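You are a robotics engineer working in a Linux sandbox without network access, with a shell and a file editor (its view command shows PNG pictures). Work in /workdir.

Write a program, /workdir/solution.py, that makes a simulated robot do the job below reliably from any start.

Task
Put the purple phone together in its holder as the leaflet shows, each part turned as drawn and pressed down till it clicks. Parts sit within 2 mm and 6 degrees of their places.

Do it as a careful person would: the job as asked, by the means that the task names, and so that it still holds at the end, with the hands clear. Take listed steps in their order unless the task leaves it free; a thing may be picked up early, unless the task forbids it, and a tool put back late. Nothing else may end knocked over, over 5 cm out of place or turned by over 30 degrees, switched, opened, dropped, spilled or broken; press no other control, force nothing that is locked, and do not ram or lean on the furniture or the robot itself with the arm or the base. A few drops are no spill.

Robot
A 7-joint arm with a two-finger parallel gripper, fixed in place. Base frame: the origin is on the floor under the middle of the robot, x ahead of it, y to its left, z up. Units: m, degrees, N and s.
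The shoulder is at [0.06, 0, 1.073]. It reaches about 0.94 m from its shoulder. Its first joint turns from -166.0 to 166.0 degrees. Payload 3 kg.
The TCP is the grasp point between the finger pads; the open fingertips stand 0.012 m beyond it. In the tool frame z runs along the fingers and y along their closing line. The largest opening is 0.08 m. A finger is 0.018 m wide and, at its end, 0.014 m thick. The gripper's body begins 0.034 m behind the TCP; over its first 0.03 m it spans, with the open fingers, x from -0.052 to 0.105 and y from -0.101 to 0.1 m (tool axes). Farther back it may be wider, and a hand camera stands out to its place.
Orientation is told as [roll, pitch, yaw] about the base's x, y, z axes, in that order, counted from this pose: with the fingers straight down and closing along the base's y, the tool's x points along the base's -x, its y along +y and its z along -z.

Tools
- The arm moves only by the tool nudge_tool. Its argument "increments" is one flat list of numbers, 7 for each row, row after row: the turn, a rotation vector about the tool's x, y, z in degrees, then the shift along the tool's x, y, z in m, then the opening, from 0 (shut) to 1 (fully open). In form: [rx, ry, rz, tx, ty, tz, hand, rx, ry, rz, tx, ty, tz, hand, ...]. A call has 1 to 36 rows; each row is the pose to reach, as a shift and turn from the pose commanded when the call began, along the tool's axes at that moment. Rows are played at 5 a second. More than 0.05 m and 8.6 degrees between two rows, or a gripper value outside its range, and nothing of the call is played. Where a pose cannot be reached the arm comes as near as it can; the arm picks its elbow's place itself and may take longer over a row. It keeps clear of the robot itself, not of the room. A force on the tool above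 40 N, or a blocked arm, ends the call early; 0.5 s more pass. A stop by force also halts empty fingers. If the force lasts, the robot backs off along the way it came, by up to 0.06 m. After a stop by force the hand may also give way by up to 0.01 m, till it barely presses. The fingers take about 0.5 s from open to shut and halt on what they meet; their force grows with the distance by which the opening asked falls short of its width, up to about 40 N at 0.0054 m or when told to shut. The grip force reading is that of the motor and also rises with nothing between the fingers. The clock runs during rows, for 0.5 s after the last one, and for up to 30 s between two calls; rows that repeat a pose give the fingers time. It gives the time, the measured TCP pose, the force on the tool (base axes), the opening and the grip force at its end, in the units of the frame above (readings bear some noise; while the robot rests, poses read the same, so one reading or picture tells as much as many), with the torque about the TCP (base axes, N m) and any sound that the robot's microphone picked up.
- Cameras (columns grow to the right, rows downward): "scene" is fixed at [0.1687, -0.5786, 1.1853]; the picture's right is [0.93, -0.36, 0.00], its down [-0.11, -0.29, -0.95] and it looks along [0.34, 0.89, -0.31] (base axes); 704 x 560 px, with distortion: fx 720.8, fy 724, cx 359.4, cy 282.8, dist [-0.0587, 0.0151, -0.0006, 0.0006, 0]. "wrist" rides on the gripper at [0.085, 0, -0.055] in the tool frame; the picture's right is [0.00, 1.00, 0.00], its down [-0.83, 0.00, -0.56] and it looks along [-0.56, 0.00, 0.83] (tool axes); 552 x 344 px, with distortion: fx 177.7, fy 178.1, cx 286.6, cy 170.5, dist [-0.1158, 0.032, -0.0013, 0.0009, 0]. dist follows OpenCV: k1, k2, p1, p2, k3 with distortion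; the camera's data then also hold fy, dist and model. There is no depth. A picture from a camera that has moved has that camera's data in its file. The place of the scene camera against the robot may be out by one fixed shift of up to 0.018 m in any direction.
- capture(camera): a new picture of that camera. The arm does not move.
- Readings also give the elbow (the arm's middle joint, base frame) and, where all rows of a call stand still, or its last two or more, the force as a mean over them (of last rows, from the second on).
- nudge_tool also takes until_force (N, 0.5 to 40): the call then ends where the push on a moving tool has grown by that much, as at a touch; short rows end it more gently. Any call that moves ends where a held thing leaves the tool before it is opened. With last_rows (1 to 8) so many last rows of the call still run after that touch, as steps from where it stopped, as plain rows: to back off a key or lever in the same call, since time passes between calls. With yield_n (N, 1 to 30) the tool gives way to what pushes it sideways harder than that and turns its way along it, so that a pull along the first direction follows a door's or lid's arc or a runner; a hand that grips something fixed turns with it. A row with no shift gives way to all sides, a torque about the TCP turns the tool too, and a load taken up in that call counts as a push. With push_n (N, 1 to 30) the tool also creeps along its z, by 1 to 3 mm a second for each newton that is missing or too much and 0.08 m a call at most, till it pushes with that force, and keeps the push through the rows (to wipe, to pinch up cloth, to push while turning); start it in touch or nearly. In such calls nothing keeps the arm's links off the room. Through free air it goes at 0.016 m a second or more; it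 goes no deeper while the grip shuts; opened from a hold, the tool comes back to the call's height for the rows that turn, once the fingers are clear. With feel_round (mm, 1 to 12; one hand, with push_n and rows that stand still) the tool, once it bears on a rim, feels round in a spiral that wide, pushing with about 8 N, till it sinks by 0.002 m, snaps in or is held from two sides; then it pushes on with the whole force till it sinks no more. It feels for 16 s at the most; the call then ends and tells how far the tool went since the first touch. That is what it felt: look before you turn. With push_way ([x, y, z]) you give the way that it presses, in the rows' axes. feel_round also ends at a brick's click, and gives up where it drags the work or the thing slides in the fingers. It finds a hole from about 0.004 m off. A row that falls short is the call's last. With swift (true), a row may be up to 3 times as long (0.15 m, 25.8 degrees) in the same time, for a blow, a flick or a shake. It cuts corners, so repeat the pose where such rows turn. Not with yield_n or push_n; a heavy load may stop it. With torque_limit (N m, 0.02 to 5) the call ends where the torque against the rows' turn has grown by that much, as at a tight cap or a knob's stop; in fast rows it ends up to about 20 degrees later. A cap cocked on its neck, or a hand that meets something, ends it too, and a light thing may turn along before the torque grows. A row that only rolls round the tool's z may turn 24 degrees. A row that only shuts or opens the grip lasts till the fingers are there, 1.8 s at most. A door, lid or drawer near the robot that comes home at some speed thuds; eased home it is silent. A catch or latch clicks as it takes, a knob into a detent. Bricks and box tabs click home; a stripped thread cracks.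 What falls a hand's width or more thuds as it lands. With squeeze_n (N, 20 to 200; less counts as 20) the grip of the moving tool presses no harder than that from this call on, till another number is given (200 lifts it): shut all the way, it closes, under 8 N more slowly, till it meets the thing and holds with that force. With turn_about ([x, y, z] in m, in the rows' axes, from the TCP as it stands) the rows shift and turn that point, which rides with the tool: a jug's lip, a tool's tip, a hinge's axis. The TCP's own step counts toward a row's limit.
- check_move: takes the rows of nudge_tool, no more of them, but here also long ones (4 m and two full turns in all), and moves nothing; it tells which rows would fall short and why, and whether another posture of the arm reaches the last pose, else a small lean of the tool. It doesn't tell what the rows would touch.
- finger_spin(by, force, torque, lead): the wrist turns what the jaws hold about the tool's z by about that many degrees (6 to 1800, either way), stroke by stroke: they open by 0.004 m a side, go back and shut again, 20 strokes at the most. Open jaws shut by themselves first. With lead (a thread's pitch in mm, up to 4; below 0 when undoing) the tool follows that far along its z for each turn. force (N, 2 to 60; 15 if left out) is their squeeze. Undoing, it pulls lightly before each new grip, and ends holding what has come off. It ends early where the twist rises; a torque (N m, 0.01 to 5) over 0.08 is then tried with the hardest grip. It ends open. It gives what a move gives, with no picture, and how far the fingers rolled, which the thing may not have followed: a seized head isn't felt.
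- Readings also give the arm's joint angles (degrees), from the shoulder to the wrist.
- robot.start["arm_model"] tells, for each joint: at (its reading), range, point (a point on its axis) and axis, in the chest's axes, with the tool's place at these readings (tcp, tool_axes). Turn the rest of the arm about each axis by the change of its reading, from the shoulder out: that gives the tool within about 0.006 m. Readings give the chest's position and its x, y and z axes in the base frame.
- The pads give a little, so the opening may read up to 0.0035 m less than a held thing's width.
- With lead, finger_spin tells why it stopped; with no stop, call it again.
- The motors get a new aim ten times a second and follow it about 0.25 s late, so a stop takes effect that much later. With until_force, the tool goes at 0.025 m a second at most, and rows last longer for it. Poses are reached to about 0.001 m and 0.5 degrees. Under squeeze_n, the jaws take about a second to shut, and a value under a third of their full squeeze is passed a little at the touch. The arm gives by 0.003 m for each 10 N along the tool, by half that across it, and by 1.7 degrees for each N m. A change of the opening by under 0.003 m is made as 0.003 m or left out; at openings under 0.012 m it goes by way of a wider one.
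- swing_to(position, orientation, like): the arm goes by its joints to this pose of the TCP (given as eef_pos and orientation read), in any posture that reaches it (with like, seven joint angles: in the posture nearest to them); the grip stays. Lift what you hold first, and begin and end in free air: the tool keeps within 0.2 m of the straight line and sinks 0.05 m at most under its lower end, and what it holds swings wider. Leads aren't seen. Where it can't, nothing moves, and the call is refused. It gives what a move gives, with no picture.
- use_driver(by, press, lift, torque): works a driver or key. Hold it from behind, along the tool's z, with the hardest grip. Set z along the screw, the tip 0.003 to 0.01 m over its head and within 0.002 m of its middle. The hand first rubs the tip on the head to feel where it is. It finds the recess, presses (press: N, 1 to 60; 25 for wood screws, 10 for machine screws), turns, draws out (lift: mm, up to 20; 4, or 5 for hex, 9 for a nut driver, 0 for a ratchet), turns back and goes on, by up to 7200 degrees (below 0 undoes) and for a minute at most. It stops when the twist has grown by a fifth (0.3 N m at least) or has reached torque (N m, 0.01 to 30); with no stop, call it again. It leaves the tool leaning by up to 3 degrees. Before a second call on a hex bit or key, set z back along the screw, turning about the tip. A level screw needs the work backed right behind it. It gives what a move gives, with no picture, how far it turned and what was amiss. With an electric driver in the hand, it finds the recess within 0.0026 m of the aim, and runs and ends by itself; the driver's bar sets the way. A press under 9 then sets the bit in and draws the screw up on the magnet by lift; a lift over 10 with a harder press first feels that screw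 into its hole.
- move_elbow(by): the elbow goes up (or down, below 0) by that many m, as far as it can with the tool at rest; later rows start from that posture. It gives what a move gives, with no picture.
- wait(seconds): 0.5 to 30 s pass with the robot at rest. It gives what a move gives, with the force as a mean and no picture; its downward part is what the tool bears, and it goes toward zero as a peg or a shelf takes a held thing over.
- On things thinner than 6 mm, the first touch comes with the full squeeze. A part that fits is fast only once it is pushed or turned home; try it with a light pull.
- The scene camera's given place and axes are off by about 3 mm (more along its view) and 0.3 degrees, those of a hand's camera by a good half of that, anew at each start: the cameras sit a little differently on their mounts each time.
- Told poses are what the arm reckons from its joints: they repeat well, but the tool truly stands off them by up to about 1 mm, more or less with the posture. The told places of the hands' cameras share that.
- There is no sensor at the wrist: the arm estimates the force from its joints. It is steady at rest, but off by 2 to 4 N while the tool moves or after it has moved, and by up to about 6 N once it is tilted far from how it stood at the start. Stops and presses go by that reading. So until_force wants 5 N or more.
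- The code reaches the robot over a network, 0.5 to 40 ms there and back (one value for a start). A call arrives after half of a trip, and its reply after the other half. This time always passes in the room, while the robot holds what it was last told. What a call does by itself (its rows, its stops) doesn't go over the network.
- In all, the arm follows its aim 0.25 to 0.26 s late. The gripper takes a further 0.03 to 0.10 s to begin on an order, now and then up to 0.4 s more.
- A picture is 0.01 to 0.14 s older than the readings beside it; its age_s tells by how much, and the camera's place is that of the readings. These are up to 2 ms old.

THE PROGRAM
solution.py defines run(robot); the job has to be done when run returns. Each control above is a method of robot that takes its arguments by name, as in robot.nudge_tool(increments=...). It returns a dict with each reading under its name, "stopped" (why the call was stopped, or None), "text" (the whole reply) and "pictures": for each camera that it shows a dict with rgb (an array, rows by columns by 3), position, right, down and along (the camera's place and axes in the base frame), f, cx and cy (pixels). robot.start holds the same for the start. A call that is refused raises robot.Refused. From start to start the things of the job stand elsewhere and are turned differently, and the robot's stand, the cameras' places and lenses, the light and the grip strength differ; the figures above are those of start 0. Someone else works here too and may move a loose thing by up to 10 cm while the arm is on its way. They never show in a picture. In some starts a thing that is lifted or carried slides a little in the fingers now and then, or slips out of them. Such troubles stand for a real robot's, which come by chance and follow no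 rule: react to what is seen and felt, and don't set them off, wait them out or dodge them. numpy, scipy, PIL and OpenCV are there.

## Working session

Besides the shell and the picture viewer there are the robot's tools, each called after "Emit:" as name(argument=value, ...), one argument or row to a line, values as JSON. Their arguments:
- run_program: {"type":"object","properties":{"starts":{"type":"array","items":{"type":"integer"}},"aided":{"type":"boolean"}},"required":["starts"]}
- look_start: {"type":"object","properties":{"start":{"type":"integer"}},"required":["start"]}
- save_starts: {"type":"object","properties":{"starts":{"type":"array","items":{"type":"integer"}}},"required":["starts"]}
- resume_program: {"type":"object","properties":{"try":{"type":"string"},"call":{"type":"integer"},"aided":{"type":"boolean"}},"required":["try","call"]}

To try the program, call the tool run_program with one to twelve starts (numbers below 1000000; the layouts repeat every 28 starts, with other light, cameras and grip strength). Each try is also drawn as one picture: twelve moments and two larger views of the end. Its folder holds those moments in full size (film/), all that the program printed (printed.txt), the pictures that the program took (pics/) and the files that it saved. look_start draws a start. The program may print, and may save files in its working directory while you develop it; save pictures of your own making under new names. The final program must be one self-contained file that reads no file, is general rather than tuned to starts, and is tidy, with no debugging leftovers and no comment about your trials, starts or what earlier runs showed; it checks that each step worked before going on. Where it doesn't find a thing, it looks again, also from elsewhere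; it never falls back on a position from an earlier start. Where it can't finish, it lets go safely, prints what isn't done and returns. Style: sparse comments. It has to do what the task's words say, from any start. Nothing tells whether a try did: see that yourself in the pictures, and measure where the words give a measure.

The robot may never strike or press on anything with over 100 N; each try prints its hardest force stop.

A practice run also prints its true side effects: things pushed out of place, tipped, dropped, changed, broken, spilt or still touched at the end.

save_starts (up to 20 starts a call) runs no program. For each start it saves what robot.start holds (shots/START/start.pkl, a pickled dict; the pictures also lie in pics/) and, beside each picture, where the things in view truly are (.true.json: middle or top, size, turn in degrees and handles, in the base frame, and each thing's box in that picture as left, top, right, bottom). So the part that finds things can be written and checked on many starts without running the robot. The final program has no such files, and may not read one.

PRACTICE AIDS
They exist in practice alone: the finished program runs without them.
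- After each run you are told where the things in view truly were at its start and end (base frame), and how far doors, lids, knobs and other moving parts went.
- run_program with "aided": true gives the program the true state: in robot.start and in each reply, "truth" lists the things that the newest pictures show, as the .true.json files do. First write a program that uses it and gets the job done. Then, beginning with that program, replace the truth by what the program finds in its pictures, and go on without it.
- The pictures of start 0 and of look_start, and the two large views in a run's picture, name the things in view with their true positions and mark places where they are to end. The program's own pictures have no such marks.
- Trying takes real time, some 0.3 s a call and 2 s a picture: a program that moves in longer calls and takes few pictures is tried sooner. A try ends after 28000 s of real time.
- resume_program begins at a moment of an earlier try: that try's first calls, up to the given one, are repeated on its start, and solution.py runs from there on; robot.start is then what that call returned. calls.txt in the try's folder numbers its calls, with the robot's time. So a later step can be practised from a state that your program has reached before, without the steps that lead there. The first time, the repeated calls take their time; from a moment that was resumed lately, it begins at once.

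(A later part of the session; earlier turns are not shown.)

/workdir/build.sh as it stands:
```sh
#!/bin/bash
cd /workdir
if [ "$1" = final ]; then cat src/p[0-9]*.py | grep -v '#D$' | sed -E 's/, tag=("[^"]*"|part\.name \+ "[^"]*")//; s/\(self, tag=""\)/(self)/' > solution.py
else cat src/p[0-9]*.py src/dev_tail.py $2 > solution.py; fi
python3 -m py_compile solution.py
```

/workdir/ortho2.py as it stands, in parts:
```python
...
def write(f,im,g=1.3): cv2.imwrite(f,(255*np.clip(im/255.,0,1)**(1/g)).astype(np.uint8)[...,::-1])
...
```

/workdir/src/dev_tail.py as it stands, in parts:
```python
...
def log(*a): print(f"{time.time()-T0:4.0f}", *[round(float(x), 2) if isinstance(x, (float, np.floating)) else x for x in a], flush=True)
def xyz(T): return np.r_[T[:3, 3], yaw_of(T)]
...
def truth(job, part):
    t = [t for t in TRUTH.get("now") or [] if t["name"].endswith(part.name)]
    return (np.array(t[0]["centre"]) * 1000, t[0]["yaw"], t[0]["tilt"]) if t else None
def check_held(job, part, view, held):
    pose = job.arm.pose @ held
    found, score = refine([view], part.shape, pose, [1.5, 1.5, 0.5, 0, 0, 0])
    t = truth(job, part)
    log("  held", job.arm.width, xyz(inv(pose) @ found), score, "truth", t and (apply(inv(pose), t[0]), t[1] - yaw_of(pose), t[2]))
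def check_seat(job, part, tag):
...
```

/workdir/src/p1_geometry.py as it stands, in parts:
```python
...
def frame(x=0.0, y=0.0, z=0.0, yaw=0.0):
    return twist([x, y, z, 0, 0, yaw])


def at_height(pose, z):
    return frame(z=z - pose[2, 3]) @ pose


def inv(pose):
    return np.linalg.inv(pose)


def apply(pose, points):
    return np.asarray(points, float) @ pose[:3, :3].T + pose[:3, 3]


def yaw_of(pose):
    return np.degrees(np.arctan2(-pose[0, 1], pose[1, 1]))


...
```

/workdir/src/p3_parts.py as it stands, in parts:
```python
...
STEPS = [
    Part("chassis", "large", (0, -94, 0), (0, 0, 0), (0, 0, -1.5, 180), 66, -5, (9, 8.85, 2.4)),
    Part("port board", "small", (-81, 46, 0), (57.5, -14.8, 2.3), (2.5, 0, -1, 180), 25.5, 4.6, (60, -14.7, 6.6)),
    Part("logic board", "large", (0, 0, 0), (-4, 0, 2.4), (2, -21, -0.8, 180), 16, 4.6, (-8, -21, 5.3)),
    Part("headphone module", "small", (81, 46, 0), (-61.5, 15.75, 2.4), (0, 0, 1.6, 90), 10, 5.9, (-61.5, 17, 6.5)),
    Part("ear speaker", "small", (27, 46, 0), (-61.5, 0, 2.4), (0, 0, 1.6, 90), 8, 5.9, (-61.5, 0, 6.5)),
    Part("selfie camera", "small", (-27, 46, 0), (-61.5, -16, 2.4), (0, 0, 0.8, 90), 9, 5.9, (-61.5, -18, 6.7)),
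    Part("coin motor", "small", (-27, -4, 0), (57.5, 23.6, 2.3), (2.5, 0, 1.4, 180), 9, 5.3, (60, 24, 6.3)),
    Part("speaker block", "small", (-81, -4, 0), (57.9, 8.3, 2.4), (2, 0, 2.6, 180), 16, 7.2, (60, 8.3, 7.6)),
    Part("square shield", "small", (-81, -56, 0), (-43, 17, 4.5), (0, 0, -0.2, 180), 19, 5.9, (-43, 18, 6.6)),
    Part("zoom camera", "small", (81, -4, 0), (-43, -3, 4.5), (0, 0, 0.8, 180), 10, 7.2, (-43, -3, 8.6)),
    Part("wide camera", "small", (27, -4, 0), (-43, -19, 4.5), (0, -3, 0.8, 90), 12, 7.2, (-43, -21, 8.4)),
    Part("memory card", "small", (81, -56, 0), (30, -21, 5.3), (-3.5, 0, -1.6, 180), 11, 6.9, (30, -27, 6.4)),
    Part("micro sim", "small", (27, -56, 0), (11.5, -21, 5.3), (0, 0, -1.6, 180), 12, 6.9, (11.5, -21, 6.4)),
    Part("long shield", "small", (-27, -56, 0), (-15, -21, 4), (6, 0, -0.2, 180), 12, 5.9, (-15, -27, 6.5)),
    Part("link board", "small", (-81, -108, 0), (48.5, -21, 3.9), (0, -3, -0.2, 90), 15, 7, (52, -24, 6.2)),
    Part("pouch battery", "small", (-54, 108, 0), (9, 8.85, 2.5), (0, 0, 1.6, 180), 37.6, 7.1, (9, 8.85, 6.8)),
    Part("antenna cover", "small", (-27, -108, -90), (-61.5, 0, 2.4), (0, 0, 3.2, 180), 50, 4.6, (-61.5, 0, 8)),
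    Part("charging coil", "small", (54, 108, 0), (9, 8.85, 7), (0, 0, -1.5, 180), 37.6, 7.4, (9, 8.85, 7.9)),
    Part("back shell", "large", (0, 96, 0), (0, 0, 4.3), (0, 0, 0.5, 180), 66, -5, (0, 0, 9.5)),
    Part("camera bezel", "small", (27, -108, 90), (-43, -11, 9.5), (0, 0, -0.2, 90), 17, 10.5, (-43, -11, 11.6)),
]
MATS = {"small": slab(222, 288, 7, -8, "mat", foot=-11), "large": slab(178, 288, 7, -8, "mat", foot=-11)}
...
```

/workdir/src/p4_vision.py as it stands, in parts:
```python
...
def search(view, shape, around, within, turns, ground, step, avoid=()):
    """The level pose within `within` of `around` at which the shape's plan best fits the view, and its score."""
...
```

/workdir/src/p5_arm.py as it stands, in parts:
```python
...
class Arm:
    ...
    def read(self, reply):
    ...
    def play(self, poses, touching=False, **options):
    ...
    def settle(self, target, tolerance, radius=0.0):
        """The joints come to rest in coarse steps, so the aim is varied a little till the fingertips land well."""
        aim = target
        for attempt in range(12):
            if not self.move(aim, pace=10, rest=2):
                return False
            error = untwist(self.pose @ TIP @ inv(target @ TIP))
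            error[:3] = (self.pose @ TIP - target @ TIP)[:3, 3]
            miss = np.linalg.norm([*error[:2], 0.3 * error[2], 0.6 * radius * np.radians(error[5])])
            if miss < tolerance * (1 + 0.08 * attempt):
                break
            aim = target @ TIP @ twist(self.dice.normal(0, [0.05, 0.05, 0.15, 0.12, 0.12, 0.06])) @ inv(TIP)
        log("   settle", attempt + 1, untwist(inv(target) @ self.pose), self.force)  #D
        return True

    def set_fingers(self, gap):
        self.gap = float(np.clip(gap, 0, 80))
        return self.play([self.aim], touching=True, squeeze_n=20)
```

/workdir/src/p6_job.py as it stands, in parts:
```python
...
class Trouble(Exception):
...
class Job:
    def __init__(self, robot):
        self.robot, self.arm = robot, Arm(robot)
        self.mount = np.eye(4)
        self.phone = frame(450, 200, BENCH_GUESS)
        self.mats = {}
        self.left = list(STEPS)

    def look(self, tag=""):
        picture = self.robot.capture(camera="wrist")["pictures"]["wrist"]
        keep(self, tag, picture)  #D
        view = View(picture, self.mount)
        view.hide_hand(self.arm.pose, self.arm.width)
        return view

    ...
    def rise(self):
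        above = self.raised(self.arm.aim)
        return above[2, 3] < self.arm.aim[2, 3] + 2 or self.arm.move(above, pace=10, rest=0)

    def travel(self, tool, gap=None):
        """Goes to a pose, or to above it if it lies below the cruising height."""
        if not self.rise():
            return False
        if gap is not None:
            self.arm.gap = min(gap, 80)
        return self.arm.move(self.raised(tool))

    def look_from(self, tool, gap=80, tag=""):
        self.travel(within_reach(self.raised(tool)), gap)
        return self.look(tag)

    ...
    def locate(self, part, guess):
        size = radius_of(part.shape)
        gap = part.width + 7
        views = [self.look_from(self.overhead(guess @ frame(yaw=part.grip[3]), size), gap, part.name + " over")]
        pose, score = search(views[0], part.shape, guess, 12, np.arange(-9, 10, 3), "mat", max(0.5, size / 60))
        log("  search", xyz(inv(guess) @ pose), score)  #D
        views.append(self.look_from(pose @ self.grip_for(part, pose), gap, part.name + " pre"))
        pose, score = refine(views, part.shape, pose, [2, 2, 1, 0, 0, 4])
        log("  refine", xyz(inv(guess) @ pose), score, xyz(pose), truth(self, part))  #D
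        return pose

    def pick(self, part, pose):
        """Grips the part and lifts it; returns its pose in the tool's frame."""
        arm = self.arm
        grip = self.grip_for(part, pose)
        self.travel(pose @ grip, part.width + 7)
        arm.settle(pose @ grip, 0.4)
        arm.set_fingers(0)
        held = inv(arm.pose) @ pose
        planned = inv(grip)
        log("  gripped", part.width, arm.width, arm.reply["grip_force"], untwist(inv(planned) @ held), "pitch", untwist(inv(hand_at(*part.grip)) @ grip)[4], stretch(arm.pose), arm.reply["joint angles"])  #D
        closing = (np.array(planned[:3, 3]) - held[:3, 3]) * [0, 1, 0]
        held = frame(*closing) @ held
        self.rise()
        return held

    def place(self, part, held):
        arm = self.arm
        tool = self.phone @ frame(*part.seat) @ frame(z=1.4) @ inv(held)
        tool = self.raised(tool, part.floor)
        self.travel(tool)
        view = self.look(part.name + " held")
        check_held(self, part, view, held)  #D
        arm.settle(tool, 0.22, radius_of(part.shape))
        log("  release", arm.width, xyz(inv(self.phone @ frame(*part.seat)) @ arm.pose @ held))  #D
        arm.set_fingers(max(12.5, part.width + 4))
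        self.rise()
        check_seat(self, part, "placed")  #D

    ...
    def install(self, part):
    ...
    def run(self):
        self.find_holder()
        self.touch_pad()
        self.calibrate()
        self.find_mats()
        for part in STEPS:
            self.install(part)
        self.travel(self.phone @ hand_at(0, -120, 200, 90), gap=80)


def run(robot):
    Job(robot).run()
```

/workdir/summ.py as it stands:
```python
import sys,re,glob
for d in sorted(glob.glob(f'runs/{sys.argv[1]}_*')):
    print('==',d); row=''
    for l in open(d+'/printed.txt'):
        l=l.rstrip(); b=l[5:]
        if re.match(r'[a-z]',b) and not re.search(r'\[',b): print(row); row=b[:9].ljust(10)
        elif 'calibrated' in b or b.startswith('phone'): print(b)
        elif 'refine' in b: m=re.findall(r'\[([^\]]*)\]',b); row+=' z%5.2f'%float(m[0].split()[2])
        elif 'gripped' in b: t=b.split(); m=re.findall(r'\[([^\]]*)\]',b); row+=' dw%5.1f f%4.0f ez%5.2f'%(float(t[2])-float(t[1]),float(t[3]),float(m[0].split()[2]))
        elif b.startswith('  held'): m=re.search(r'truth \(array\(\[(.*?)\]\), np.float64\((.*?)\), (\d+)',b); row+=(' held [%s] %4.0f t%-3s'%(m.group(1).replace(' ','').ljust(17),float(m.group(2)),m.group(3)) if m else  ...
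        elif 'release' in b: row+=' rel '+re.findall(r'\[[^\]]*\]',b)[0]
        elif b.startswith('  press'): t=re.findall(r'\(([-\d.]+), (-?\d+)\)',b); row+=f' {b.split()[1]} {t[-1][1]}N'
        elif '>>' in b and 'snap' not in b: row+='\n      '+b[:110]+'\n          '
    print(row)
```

```bash
cd /workdir
for s in 0 13 2 4; do grep -E "^ *[0-9]+ [a-z]|press|>> st" runs/018_start$s/printed.txt | grep -v "\[.*\] 0\." | cut -c6-200 | paste -sd' ' | sed 's/ \([a-z]* *[a-z]*\)   press/\n\1/g' | cut -c1-170; echo; done; grep -n "force on the tool" runs/01[1-8]*/printed.txt | cut -c1-250
```

```text
chassis   press False 2.4 [(2.2, 1), (2.0, 4), (1.7, 9), (1.5, 13), (1.3, 18), (1.3, 22), (1.1, 27), (1.0, 30), (1.0, 36)] [-6.21 -2.92 37.37] [0.27 0.11]
port board True 6.6 [(7.7, 3), (6.9, 7), (6.2, 11)] [-1.84  0.86 10.37] [-0.06  0.42]
logic board True 5.3 [(6.2, 2), (6.0, 7), (5.8, 12), (5.2, 15), (4.6, 16)] [-2.57  0.24 17.4 ] [0.23 0.05]
headphone module True 6.5 [(7.4, 3), (7.2, 7), (6.2, 11)] [-0.42 -0.66 11.77] [ 0.01 -0.12]
ear speaker True 6.5 [(7.3, 3), (7.1, 6), (6.3, 11)] [-3.15 -2.01 10.06] [ 0.01 -0.38]
selfie camera True 6.7 [(7.5, 2), (7.3, 6), (7.1, 9), (6.0, 14)] [-2.87 -3.75 13.8 ] [ 0.21 -0.13]
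coin motor True 6.3 [(6.4, 2)] [-1.27  0.49  2.01] [-0.06 -0.18] speaker block    >> stopped in row 3: the force on the tool passed its limit at 40 N (the readings are fr
square shield True 6.6 [(7.5, 4), (7.3, 6), (6.1, 10)] [-0.42 -1.24  9.97] [-0.08 -0.04]
zoom camera True 8.6 [(9.4, 2), (9.2, 6), (9.0, 9), (7.7, 11)] [-1.21 -0.57 11.35] [-0.33 -0.14]
wide camera True 8.4 [(9.0, 2), (8.8, 6), (8.6, 9), (7.7, 10)] [-2.47  0.25 10.65] [ 0.06 -0.03] memory card    >> stopped in row 2: the held thing left the tool; the com

chassis   press False 2.4 [(2.1, 0), (1.9, 3), (1.8, 7), (1.6, 12), (1.6, 16), (1.4, 20), (1.3, 24), (1.3, 28), (1.2, 32)] [-5.31 -2.15 31.86] [-0.22  0.07]
port board True 6.6 [(7.7, 3), (7.2, 7), (6.2, 12)] [-2.85  0.01 10.65] [-0.63  0.76]
logic board True 5.3 [(6.3, 2), (6.2, 6), (6.0, 11), (5.5, 15), (4.6, 16)] [-1.3  -1.31 15.4 ] [0.06 0.16]
headphone module True 6.5 [(7.6, 3), (7.5, 6), (6.3, 9)] [-0.56 -0.59  8.49] [-0.03  0.28]
ear speaker True 6.5 [(7.6, 2), (7.4, 5), (6.4, 8)] [-1.57 -0.34  7.46] [-0.23  0.01]
selfie camera True 6.7 [(7.7, 3), (7.5, 6), (6.4, 9)] [ 0.3  -0.5   9.16] [-0.13  0.03]
coin motor True 6.3 [(7.2, 3), (6.2, 6)] [-1.74  1.14  4.75] [0.23 0.46]
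speaker block True 7.6 [(8.3, 2), (7.2, 4), (7.1, 8)] [-1.37 -0.34  7.45] [-0.29  0.36]
square shield True 6.6 [(7.2, 2), (7.0, 5), (6.2, 9)] [-1.13  1.51  8.28] [-0.88  0.2 ]
zoom camera True 8.6 [(9.2, 2), (9.0, 5), (8.0, 6)] [-0.77 -0.41  6.32] [ 0.19 -0.1 ]
wide camera True 8.4 [(9.2, 4), (9.0, 7), (7.9, 11)] [-0.75  0.34  8.94] [0.   0.64]
memory card True 6.4 [(6.4, -1)] [-1.11 -0.8   0.54] [-0.05  0.02]
micro sim True 6.4 [(7.3, 0), (6.1, 4)] [-1.47 -1.21  3.08] [0.16 0.29]
long shield True 6.5 [(7.5, 3), (7.2, 7), (5.9, 10)] [-1.65 -0.87  9.73] [0.25 0.05]
link board False 6.2 [(8.0, 4), (7.6, 8), (6.9, 13), (6.6, 16), (6.2, 19), (5.8, 23), (5.3, 27), (5.2, 31)] [-7.94 -3.73 29.33] [-0.35  0.84]

chassis   press False 2.4 [(2.6, 1), (1.7, 5), (1.5, 8), (1.3, 13), (1.1, 19), (0.9, 22), (0.8, 28), (0.8, 32)] [-0.44  0.27 32.26] [ 0.02 -0.02]
port board True 6.6 [(7.3, 3), (6.9, 7), (6.1, 11)] [-1.46  0.38 10.75] [0.15 0.01]
logic board True 5.3 [(6.0, 3), (5.8, 7), (5.7, 12), (4.9, 17), (4.2, 18)] [-1.31  1.26 18.91] [-0.23  0.55]
headphone module True 6.5 [(7.6, 5), (7.4, 8), (6.2, 12)] [-2.08  1.09 11.45] [-0.07 -0.38]
ear speaker True 6.5 [(7.4, 2), (7.2, 5), (6.2, 7)] [-0.32  2.37  8.96] [-0.31 -0.31]
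selfie camera True 6.7 [(7.5, 2), (7.3, 6), (7.1, 10), (5.9, 16)] [-3.96 -2.74 16.59] [-0.06 -0.02]
coin motor True 6.3 [(6.1, 0)] [-1.03  1.74  1.73] [ 0.15 -0.04] speaker block    >> stopped in row 3: the force on the tool passed its limit at 40 N (the readings are fr
 True 7.6 [(8.0, 0), (7.0, 4), (6.8, 9)] [-2.1   2.55 10.35] [0.65 1.16]
square shield True 6.6 [(7.4, 1), (7.2, 5), (7.0, 8), (5.8, 12)] [-1.5  -0.88 13.81] [-0.01 -0.48]
zoom camera True 8.6 [(9.1, 0), (8.8, 5), (8.5, 9), (7.7, 11)] [-1.79 -0.81 12.06] [-0.16  0.3 ]
wide camera True 8.4 [(9.2, 2), (8.9, 5), (7.8, 8)] [-0.57 -0.28  9.1 ] [-0.09 -0.33]
memory card True 6.4 [(6.4, 0)] [-1.17  0.87  1.43] [ 0.16 -0.28]
micro sim True 6.4 [(6.8, -1), (5.9, 4)] [-1.86 -0.84  4.52] [-0.   0.2]
long shield True 6.5 [(7.2, 2), (7.0, 7), (5.7, 8)] [ 0.18  1.18 10.11] [-0.16 -0.08]
link board True 6.2 [(7.1, 3), (6.8, 6), (5.6, 10)] [-1.05  2.29 10.69] [-0.17 -0.3 ]
pouch battery True 6.8 [(7.5, 2), (7.3, 8), (7.2, 11), (6.5, 15), (6.1, 20)] [-0.15  2.05 17.92] [ 0.03 -0.14]
antenna cover True 8 [(9.0, 3), (8.8, 7), (7.4, 9)] [-2.27  2.56 10.38] [ 0.1 -0.1]
charging coil True 7.9 [(8.7, 1), (8.4, 5), (7.8, 9), (6.9, 14)] [-0.21  1.37 15.69] [ 0.31 -0.43]
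back shell True 9.5 [(9.9, 3), (9.8, 5), (9.6, 11), (9.5, 15), (9.4, 19), (9.4, 24), (8.6, 27)] [-1.   -2.34 27.59] [ 0.61 -0.16]
camera bezel True 11.6 [(12.6, 1), (12.4, 6), (12.3, 10), (11.1, 15)] [-2.27 -1.44 14.61] [0.57 0.51]

chassis   press False 2.4 [(2.1, 1), (1.5, 7), (1.4, 10), (1.1, 13), (1.0, 19), (0.9, 24), (0.8, 30), (0.8, 34)] [-1.39 -2.06 32.91] [-0.08 -0.34]
port board True 6.6 [(7.3, 1), (6.6, 5), (5.9, 9)] [-2.23 -2.93 11.39] [-0.14  0.13]
logic board True 5.3 [(5.9, -1), (5.6, 5), (5.3, 8), (4.1, 11)] [-0.24 -2.37 11.88] [-0.1  -0.05]
headphone module True 6.5 [(7.5, 2), (7.3, 5), (6.1, 9)] [-0.75 -3.74 10.05] [0.24 0.11]
ear speaker True 6.5 [(7.4, -1), (7.2, 3), (6.1, 6)] [-1.12 -1.99  8.21] [0.14 0.05] selfie camera    >> stopped in row 9: the held thing left the tool; the commanded pos

runs/018_start0/printed.txt:103: 191    >> stopped in row 3: the force on the tool passed its limit at 40 N (the readings are from after the stop); the commanded pose is now the measured one snap [] [2.4, 47.1, 26.9, 101.6, -31.9, 39.0, -42.8]
runs/018_start2/printed.txt:101: 174    >> stopped in row 3: the force on the tool passed its limit at 40 N (the readings are from after the stop); the commanded pose is now the measured one snap [] [25.8, 48.7, 38.5, 106.9, -45.3, 40.9, -44.3]
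```

```bash
cd /workdir && sed -n 92,106p runs/018_start0/printed.txt | cut -c1-260;  sed -n 92,104p runs/018_start2/printed.txt | cut -c1-260; sed -n 1,12p runs/018_start0/printed.txt; ls runs/018_start2/film
```

```text
 182    >> None snap [] [2.7, 49.1, 26.7, 97.8, -31.2, 40.7, -44.6]
 182   press True 6.3 [(6.4, 2)] [-1.27  0.49  2.01] [-0.06 -0.18]
 182 speaker block
 183   search [ 1.   0.5  0.  -0. ] 0.88
 184   refine [1.09 0.4  0.71 0.2 ] 0.63 [567.14 213.06 751.71 -85.07] (array([567., 212., 754.]), -85.0, 0)
 184    settle 2 [-0.32 -0.12  0.01  0.1  -0.3  -0.27] [-0.12  1.77  1.51]
 185   gripped 16 15.1 19.3 [ 0.4  -0.14 -0.   -0.1  -0.3  -0.27] pitch 0.0 471.73 [-8.0, 36.9, 27.4, 123.4, -36.1, 27.5, -47.9]
 186   held 15.1 [-0.78  0.11 -0.27 -0.  ] 0.74 truth (array([1.  , 0.04, 3.09]), np.float64(0.8676538720664979), 1)
 187    settle 1 [ 0.02 -0.    0.25  0.2  -0.1   0.01] [-1.05  0.16  0.74]
 187   release 15.1 [-0.01  0.05  2.01 -0.01]
 188   placed [-0.35  0.18  0.    0.37] 0.53 truth (array([0.6 , 0.49, 2.6 ]), np.float64(0.8545165575798137), 0)
 191    >> stopped in row 3: the force on the tool passed its limit at 40 N (the readings are from after the stop); the commanded pose is now the measured one snap [] [2.4, 47.1, 26.9, 101.6, -31.9, 39.0, -42.8]
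 191   press True 7.6 [(8.3, -1), (7.0, 4), (7.0, 23)] [-8.66 -2.79 24.69] [-0.6   0.12]
 192 square shield
 192   search [ 0.5  0.5  0.  -0. ] 0.74
 162 speaker block
 163   search [-0.5 -0.   0.   0. ] 0.86
 163   refine [-0.5  -0.27 -0.04  0.34] 0.68 [388.18 452.51 752.36 -39.37] (array([388., 452., 754.]), -40.0, 0)
 164    settle 1 [ 0.3  -0.07 -0.14 -0.   -0.1  -0.17] [-2.44  0.88  0.69]
 165   gripped 16 15.1 19.4 [-0.2   0.   -0.04  0.   -0.1  -0.17] pitch 0.0 481.14 [13.1, 42.5, 38.0, 120.0, -48.0, 33.9, -55.1]
 166   held 15.1 [-1.13 -0.08 -0.06  0.  ] 0.73 truth (array([ 0.65, -1.05,  1.95]), np.float64(0.1699076924453351), 1)
 169    settle 4 [ 0.1   0.17 -0.28 -0.2   0.2   0.08] [-1.89  3.11  1.02]
 169   release 15.1 [ 0.15 -0.22  2.45 -0.08]
 170   placed [-0.15  0.53  0.02 -0.22] 0.53 truth (array([ 0.91, -0.02,  1.2 ]), np.float64(-0.010760536328461967), 0)
 174    >> stopped in row 3: the force on the tool passed its limit at 40 N (the readings are from after the stop); the commanded pose is now the measured one snap [] [25.8, 48.7, 38.5, 106.9, -45.3, 40.9, -44.3]
 174   press True 7.6 [(8.0, 0), (7.0, 4), (6.8, 9)] [-2.1   2.55 10.35] [0.65 1.16]
 174 square shield
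 175   search [-0.5  0.   0.   0. ] 0.73
   0 scene [610. 352. 754. -90.] 0.63
   3 survey [622.5 359.5 754.  -90. ] 0.8
   3 survey [622.99 358.66 754.   -90.09] 0.83
   5   touch 759.2 [-1.11  0.99 -0.44]
   5   touch 756.8 [-1.84  1.99  0.06]
   6   touch 756.0 [-1.29  1.09  0.74]
   6   touch 754.1 [-1.68  0.06  0.37]
   7   touch 753.8 [-2.35  0.12  1.11]
   8   touch 753.8 [-3.3  -0.46  4.06]
   8   touch 753.8 [-4.97 -1.54  8.13]
  62 calibrated [624.65 360.66 753.8  -89.94] [-2.    1.66  0.    0.    0.    0.15 -0.42  0.96 -3.63  0.02  0.29 -0.09] 0.59
  69 small [579.9  129.61 751.   -85.94] 0.8
00_0s.png
01_24s.png
02_74s.png
03_99s.png
04_125s.png
05_157s.png
06_218s.png
07_270s.png
08_334s.png
09_412s.png
10_566s.png
11_635s.png
```

```bash
cd /workdir && python3 - <<'EOF'
import re
p='src/p6_job.py'; s=open(p).read()
s=s.replace('''        gap = part.width + 7
        views = [self''','''        gap = round(part.width) + 5
        views = [self''')
s=s.replace('''        log("  refine", xyz(inv(guess) @ pose), score, xyz(pose), truth(self, part))  #D
        return pose
''','''        log("  refine", xyz(inv(guess) @ pose), score, xyz(pose), truth(self, part))  #D
        self.levels[part.mat].append(pose[2, 3])
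        return at_height(pose, np.median(self.levels[part.mat] + [self.mats[part.mat][2, 3]] * 2))
''')
s=s.replace('''        self.mats = {}
''','''        self.mats = {}
        self.levels = {name: [] for name in MATS}
''')
s=s.replace('''        self.travel(pose @ grip, part.width + 7)
        arm.settle(pose @ grip, 0.4)
        arm.set_fingers(0)
''','''        self.travel(pose @ grip, round(part.width) + 5)
        arm.settle(pose @ grip, 0.4)
        w0 = arm.width  #D
        arm.set_fingers(part.width - 0.2, squeeze=200)
        log("  closed", w0 - part.width, arm.width - part.width, arm.reply["grip_force"])  #D
        arm.set_fingers(0)
''')
s=s.replace('''        self.rise()
        return held
''','''        self.rise()
        self.held = held  #D
        check_held(self, part, self.look(part.name + " lifted"), held, "lifted")  #D
        return held
''')
s=s.replace('''        for part in STEPS:
            self.install(part)
''','''        for part in STEPS:
            try:  #D
                self.install(part)
            except Trouble as e:  #D
                log("  TROUBLE", e)  #D
''')
s=s.replace('''        self.travel(tool)
        view = self.look(part.name + " held")
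''','''        if not self.travel(tool):
            log("  lost at", xyz(inv(self.phone) @ arm.pose @ held), arm.width)  #D
            self.look(part.name + " lost"); t = truth(self, part); log("  lies at", t and (apply(inv(self.phone), t[0]), t[1] - yaw_of(self.phone), t[2]))  #D
            self.look_from(frame(z=40) @ arm.aim, 40, part.name + " lost2"); t = truth(self, part); log("  lies at", t and (apply(inv(self.phone), t[0]), t[1] - yaw_of(self.phone), t[2]))  #D
            arm.set_fingers(0)
            raise Trouble("dropped " + part.name)
        view = self.look(part.name + " held")
''')
open(p,'w').write(s)
p='src/p5_arm.py'; s=open(p).read()
s=s.replace('''    def set_fingers(self, gap):
        self.gap = float(np.clip(gap, 0, 80))
        return self.play([self.aim], touching=True, squeeze_n=20)''','''    def set_fingers(self, gap, squeeze=20):
        self.gap = float(np.clip(gap, 0, 80))
        return self.play([self.aim], touching=True, squeeze_n=squeeze)''')
s=s.replace("0.3 * error[2]","0.5 * error[2]")
open(p,'w').write(s)
p='src/dev_tail.py'; s=open(p).read()
s=s.replace('def check_held(job, part, view, held):','def check_held(job, part, view, held, tag="held"):').replace('log("  held", job','log("  " + tag, job')
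open(p,'w').write(s)
p='src/p3_parts.py'; s=open(p).read()
s=s.replace('(2.5, 0, -1, 180), 25.5','(2.5, 0, -1.5, 180), 25.5').replace('(2, -21, -0.8, 180)','(2, -21, -1.3, 180)')
s=s.replace('(0, 0, 1.6, 90), 10','(0, 0, 0.8, 90), 10').replace('(0, 0, 1.6, 90), 8','(0, 0, 0.8, 90), 8').replace('(0, 0, 0.8, 90), 9','(0, 0, -0.2, 90), 9')
s=s.replace('(2.5, 0, 1.4, 180)','(2.5, 0, 0.8, 180)').replace('(2, 0, 2.6, 180)','(2, 0, 1.8, 180)').replace('(0, 0, -0.2, 180), 19','(0, 0, -0.9, 180), 19')
s=s.replace('(0, 0, 0.8, 180), 10','(0, 0, 0, 180), 10').replace('(0, -3, 0.8, 90)','(0, -3, 0, 90)').replace('(-3.5, 0, -1.6, 180)','(-3.5, 0, -1.9, 180)').replace('(0, 0, -1.6, 180)','(0, 0, -1.9, 180)')
s=s.replace('(6, 0, -0.2, 180)','(6, 0, -0.9, 180)').replace('(0, -3, -0.2, 90)','(0, -3, -0.9, 90)').replace('(0, 0, 1.6, 180), 37.6','(0, 0, 0.8, 180), 37.6').replace('(0, 0, -1.5, 180), 37.6','(0, 0, -1.9, 180), 37.6').replace('(0, 0, -0.2, 90), 17','(0, 0, -0.9, 90), 17')
open(p,'w').write(s)
p='summ.py'; s=open(p).read()
s=s.replace("        elif 'gripped' in b:","        elif b.startswith('  closed'): t=b.split(); row+=' c%4.1f/%-4.1f'%(float(t[2]),float(t[3]))\n        elif b.startswith('  lifted'): m=re.search(r'truth \\(array\\(\\[(.*?)\\]\\), np.float64\\((.*?)\\), (\\d+)',b); row+=(' up [%s] t%-3s'%(' '.join('%4.1f'%float(x) for x in m.group(1).split(',')),m.group(3)) if m else '')\n        elif 'lost at' in b or 'lies at' in b or 'TROUBLE' in b: row+='\\n      '+b[:140]\n        elif 'gripped' in b:")
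s=s.replace("m.group(1).replace(' ','').ljust(17)","' '.join('%4.1f'%float(x) for x in m.group(1).split(','))").replace("row+=' rel '+re.findall(r'\\[[^\\]]*\\]',b)[0]","row+=' rel '+' '.join('%4.1f'%float(x) for x in re.findall(r'\\[([^\\]]*)\\]',b)[0].split()[:3])")
open(p,'w').write(s)
EOF
./build.sh dev && grep -n "Part(" src/p3_parts.py | cut -c1-140
```

```text
28:    Part("chassis", "large", (0, -94, 0), (0, 0, 0), (0, 0, -1.5, 180), 66, -5, (9, 8.85, 2.4)),
29:    Part("port board", "small", (-81, 46, 0), (57.5, -14.8, 2.3), (2.5, 0, -1.5, 180), 25.5, 4.6, (60, -14.7, 6.6)),
30:    Part("logic board", "large", (0, 0, 0), (-4, 0, 2.4), (2, -21, -1.3, 180), 16, 4.6, (-8, -21, 5.3)),
31:    Part("headphone module", "small", (81, 46, 0), (-61.5, 15.75, 2.4), (0, 0, 0.8, 90), 10, 5.9, (-61.5, 17, 6.5)),
32:    Part("ear speaker", "small", (27, 46, 0), (-61.5, 0, 2.4), (0, 0, 0.8, 90), 8, 5.9, (-61.5, 0, 6.5)),
33:    Part("selfie camera", "small", (-27, 46, 0), (-61.5, -16, 2.4), (0, 0, -0.2, 90), 9, 5.9, (-61.5, -18, 6.7)),
34:    Part("coin motor", "small", (-27, -4, 0), (57.5, 23.6, 2.3), (2.5, 0, 0.8, 180), 9, 5.3, (60, 24, 6.3)),
35:    Part("speaker block", "small", (-81, -4, 0), (57.9, 8.3, 2.4), (2, 0, 1.8, 180), 16, 7.2, (60, 8.3, 7.6)),
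36:    Part("square shield", "small", (-81, -56, 0), (-43, 17, 4.5), (0, 0, -0.9, 180), 19, 5.9, (-43, 18, 6.6)),
37:    Part("zoom camera", "small", (81, -4, 0), (-43, -3, 4.5), (0, 0, 0, 180), 10, 7.2, (-43, -3, 8.6)),
38:    Part("wide camera", "small", (27, -4, 0), (-43, -19, 4.5), (0, -3, 0, 90), 12, 7.2, (-43, -21, 8.4)),
39:    Part("memory card", "small", (81, -56, 0), (30, -21, 5.3), (-3.5, 0, -1.9, 180), 11, 6.9, (30, -27, 6.4)),
40:    Part("micro sim", "small", (27, -56, 0), (11.5, -21, 5.3), (0, 0, -1.9, 180), 12, 6.9, (11.5, -21, 6.4)),
41:    Part("long shield", "small", (-27, -56, 0), (-15, -21, 4), (6, 0, -0.9, 180), 12, 5.9, (-15, -27, 6.5)),
42:    Part("link board", "small", (-81, -108, 0), (48.5, -21, 3.9), (0, -3, -0.9, 90), 15, 7, (52, -24, 6.2)),
43:    Part("pouch battery", "small", (-54, 108, 0), (9, 8.85, 2.5), (0, 0, 0.8, 180), 37.6, 7.1, (9, 8.85, 6.8)),
44:    Part("antenna cover", "small", (-27, -108, -90), (-61.5, 0, 2.4), (0, 0, 3.2, 180), 50, 4.6, (-61.5, 0, 8)),
45:    Part("charging coil", "small", (54, 108, 0), (9, 8.85, 7), (0, 0, -1.9, 180), 37.6, 7.4, (9, 8.85, 7.9)),
46:    Part("back shell", "large", (0, 96, 0), (0, 0, 4.3), (0, 0, 0.5, 180), 66, -5, (0, 0, 9.5)),
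47:    Part("camera bezel", "small", (27, -108, 90), (-43, -11, 9.5), (0, 0, -0.9, 90), 17, 10.5, (-43, -11, 11.6)),
```

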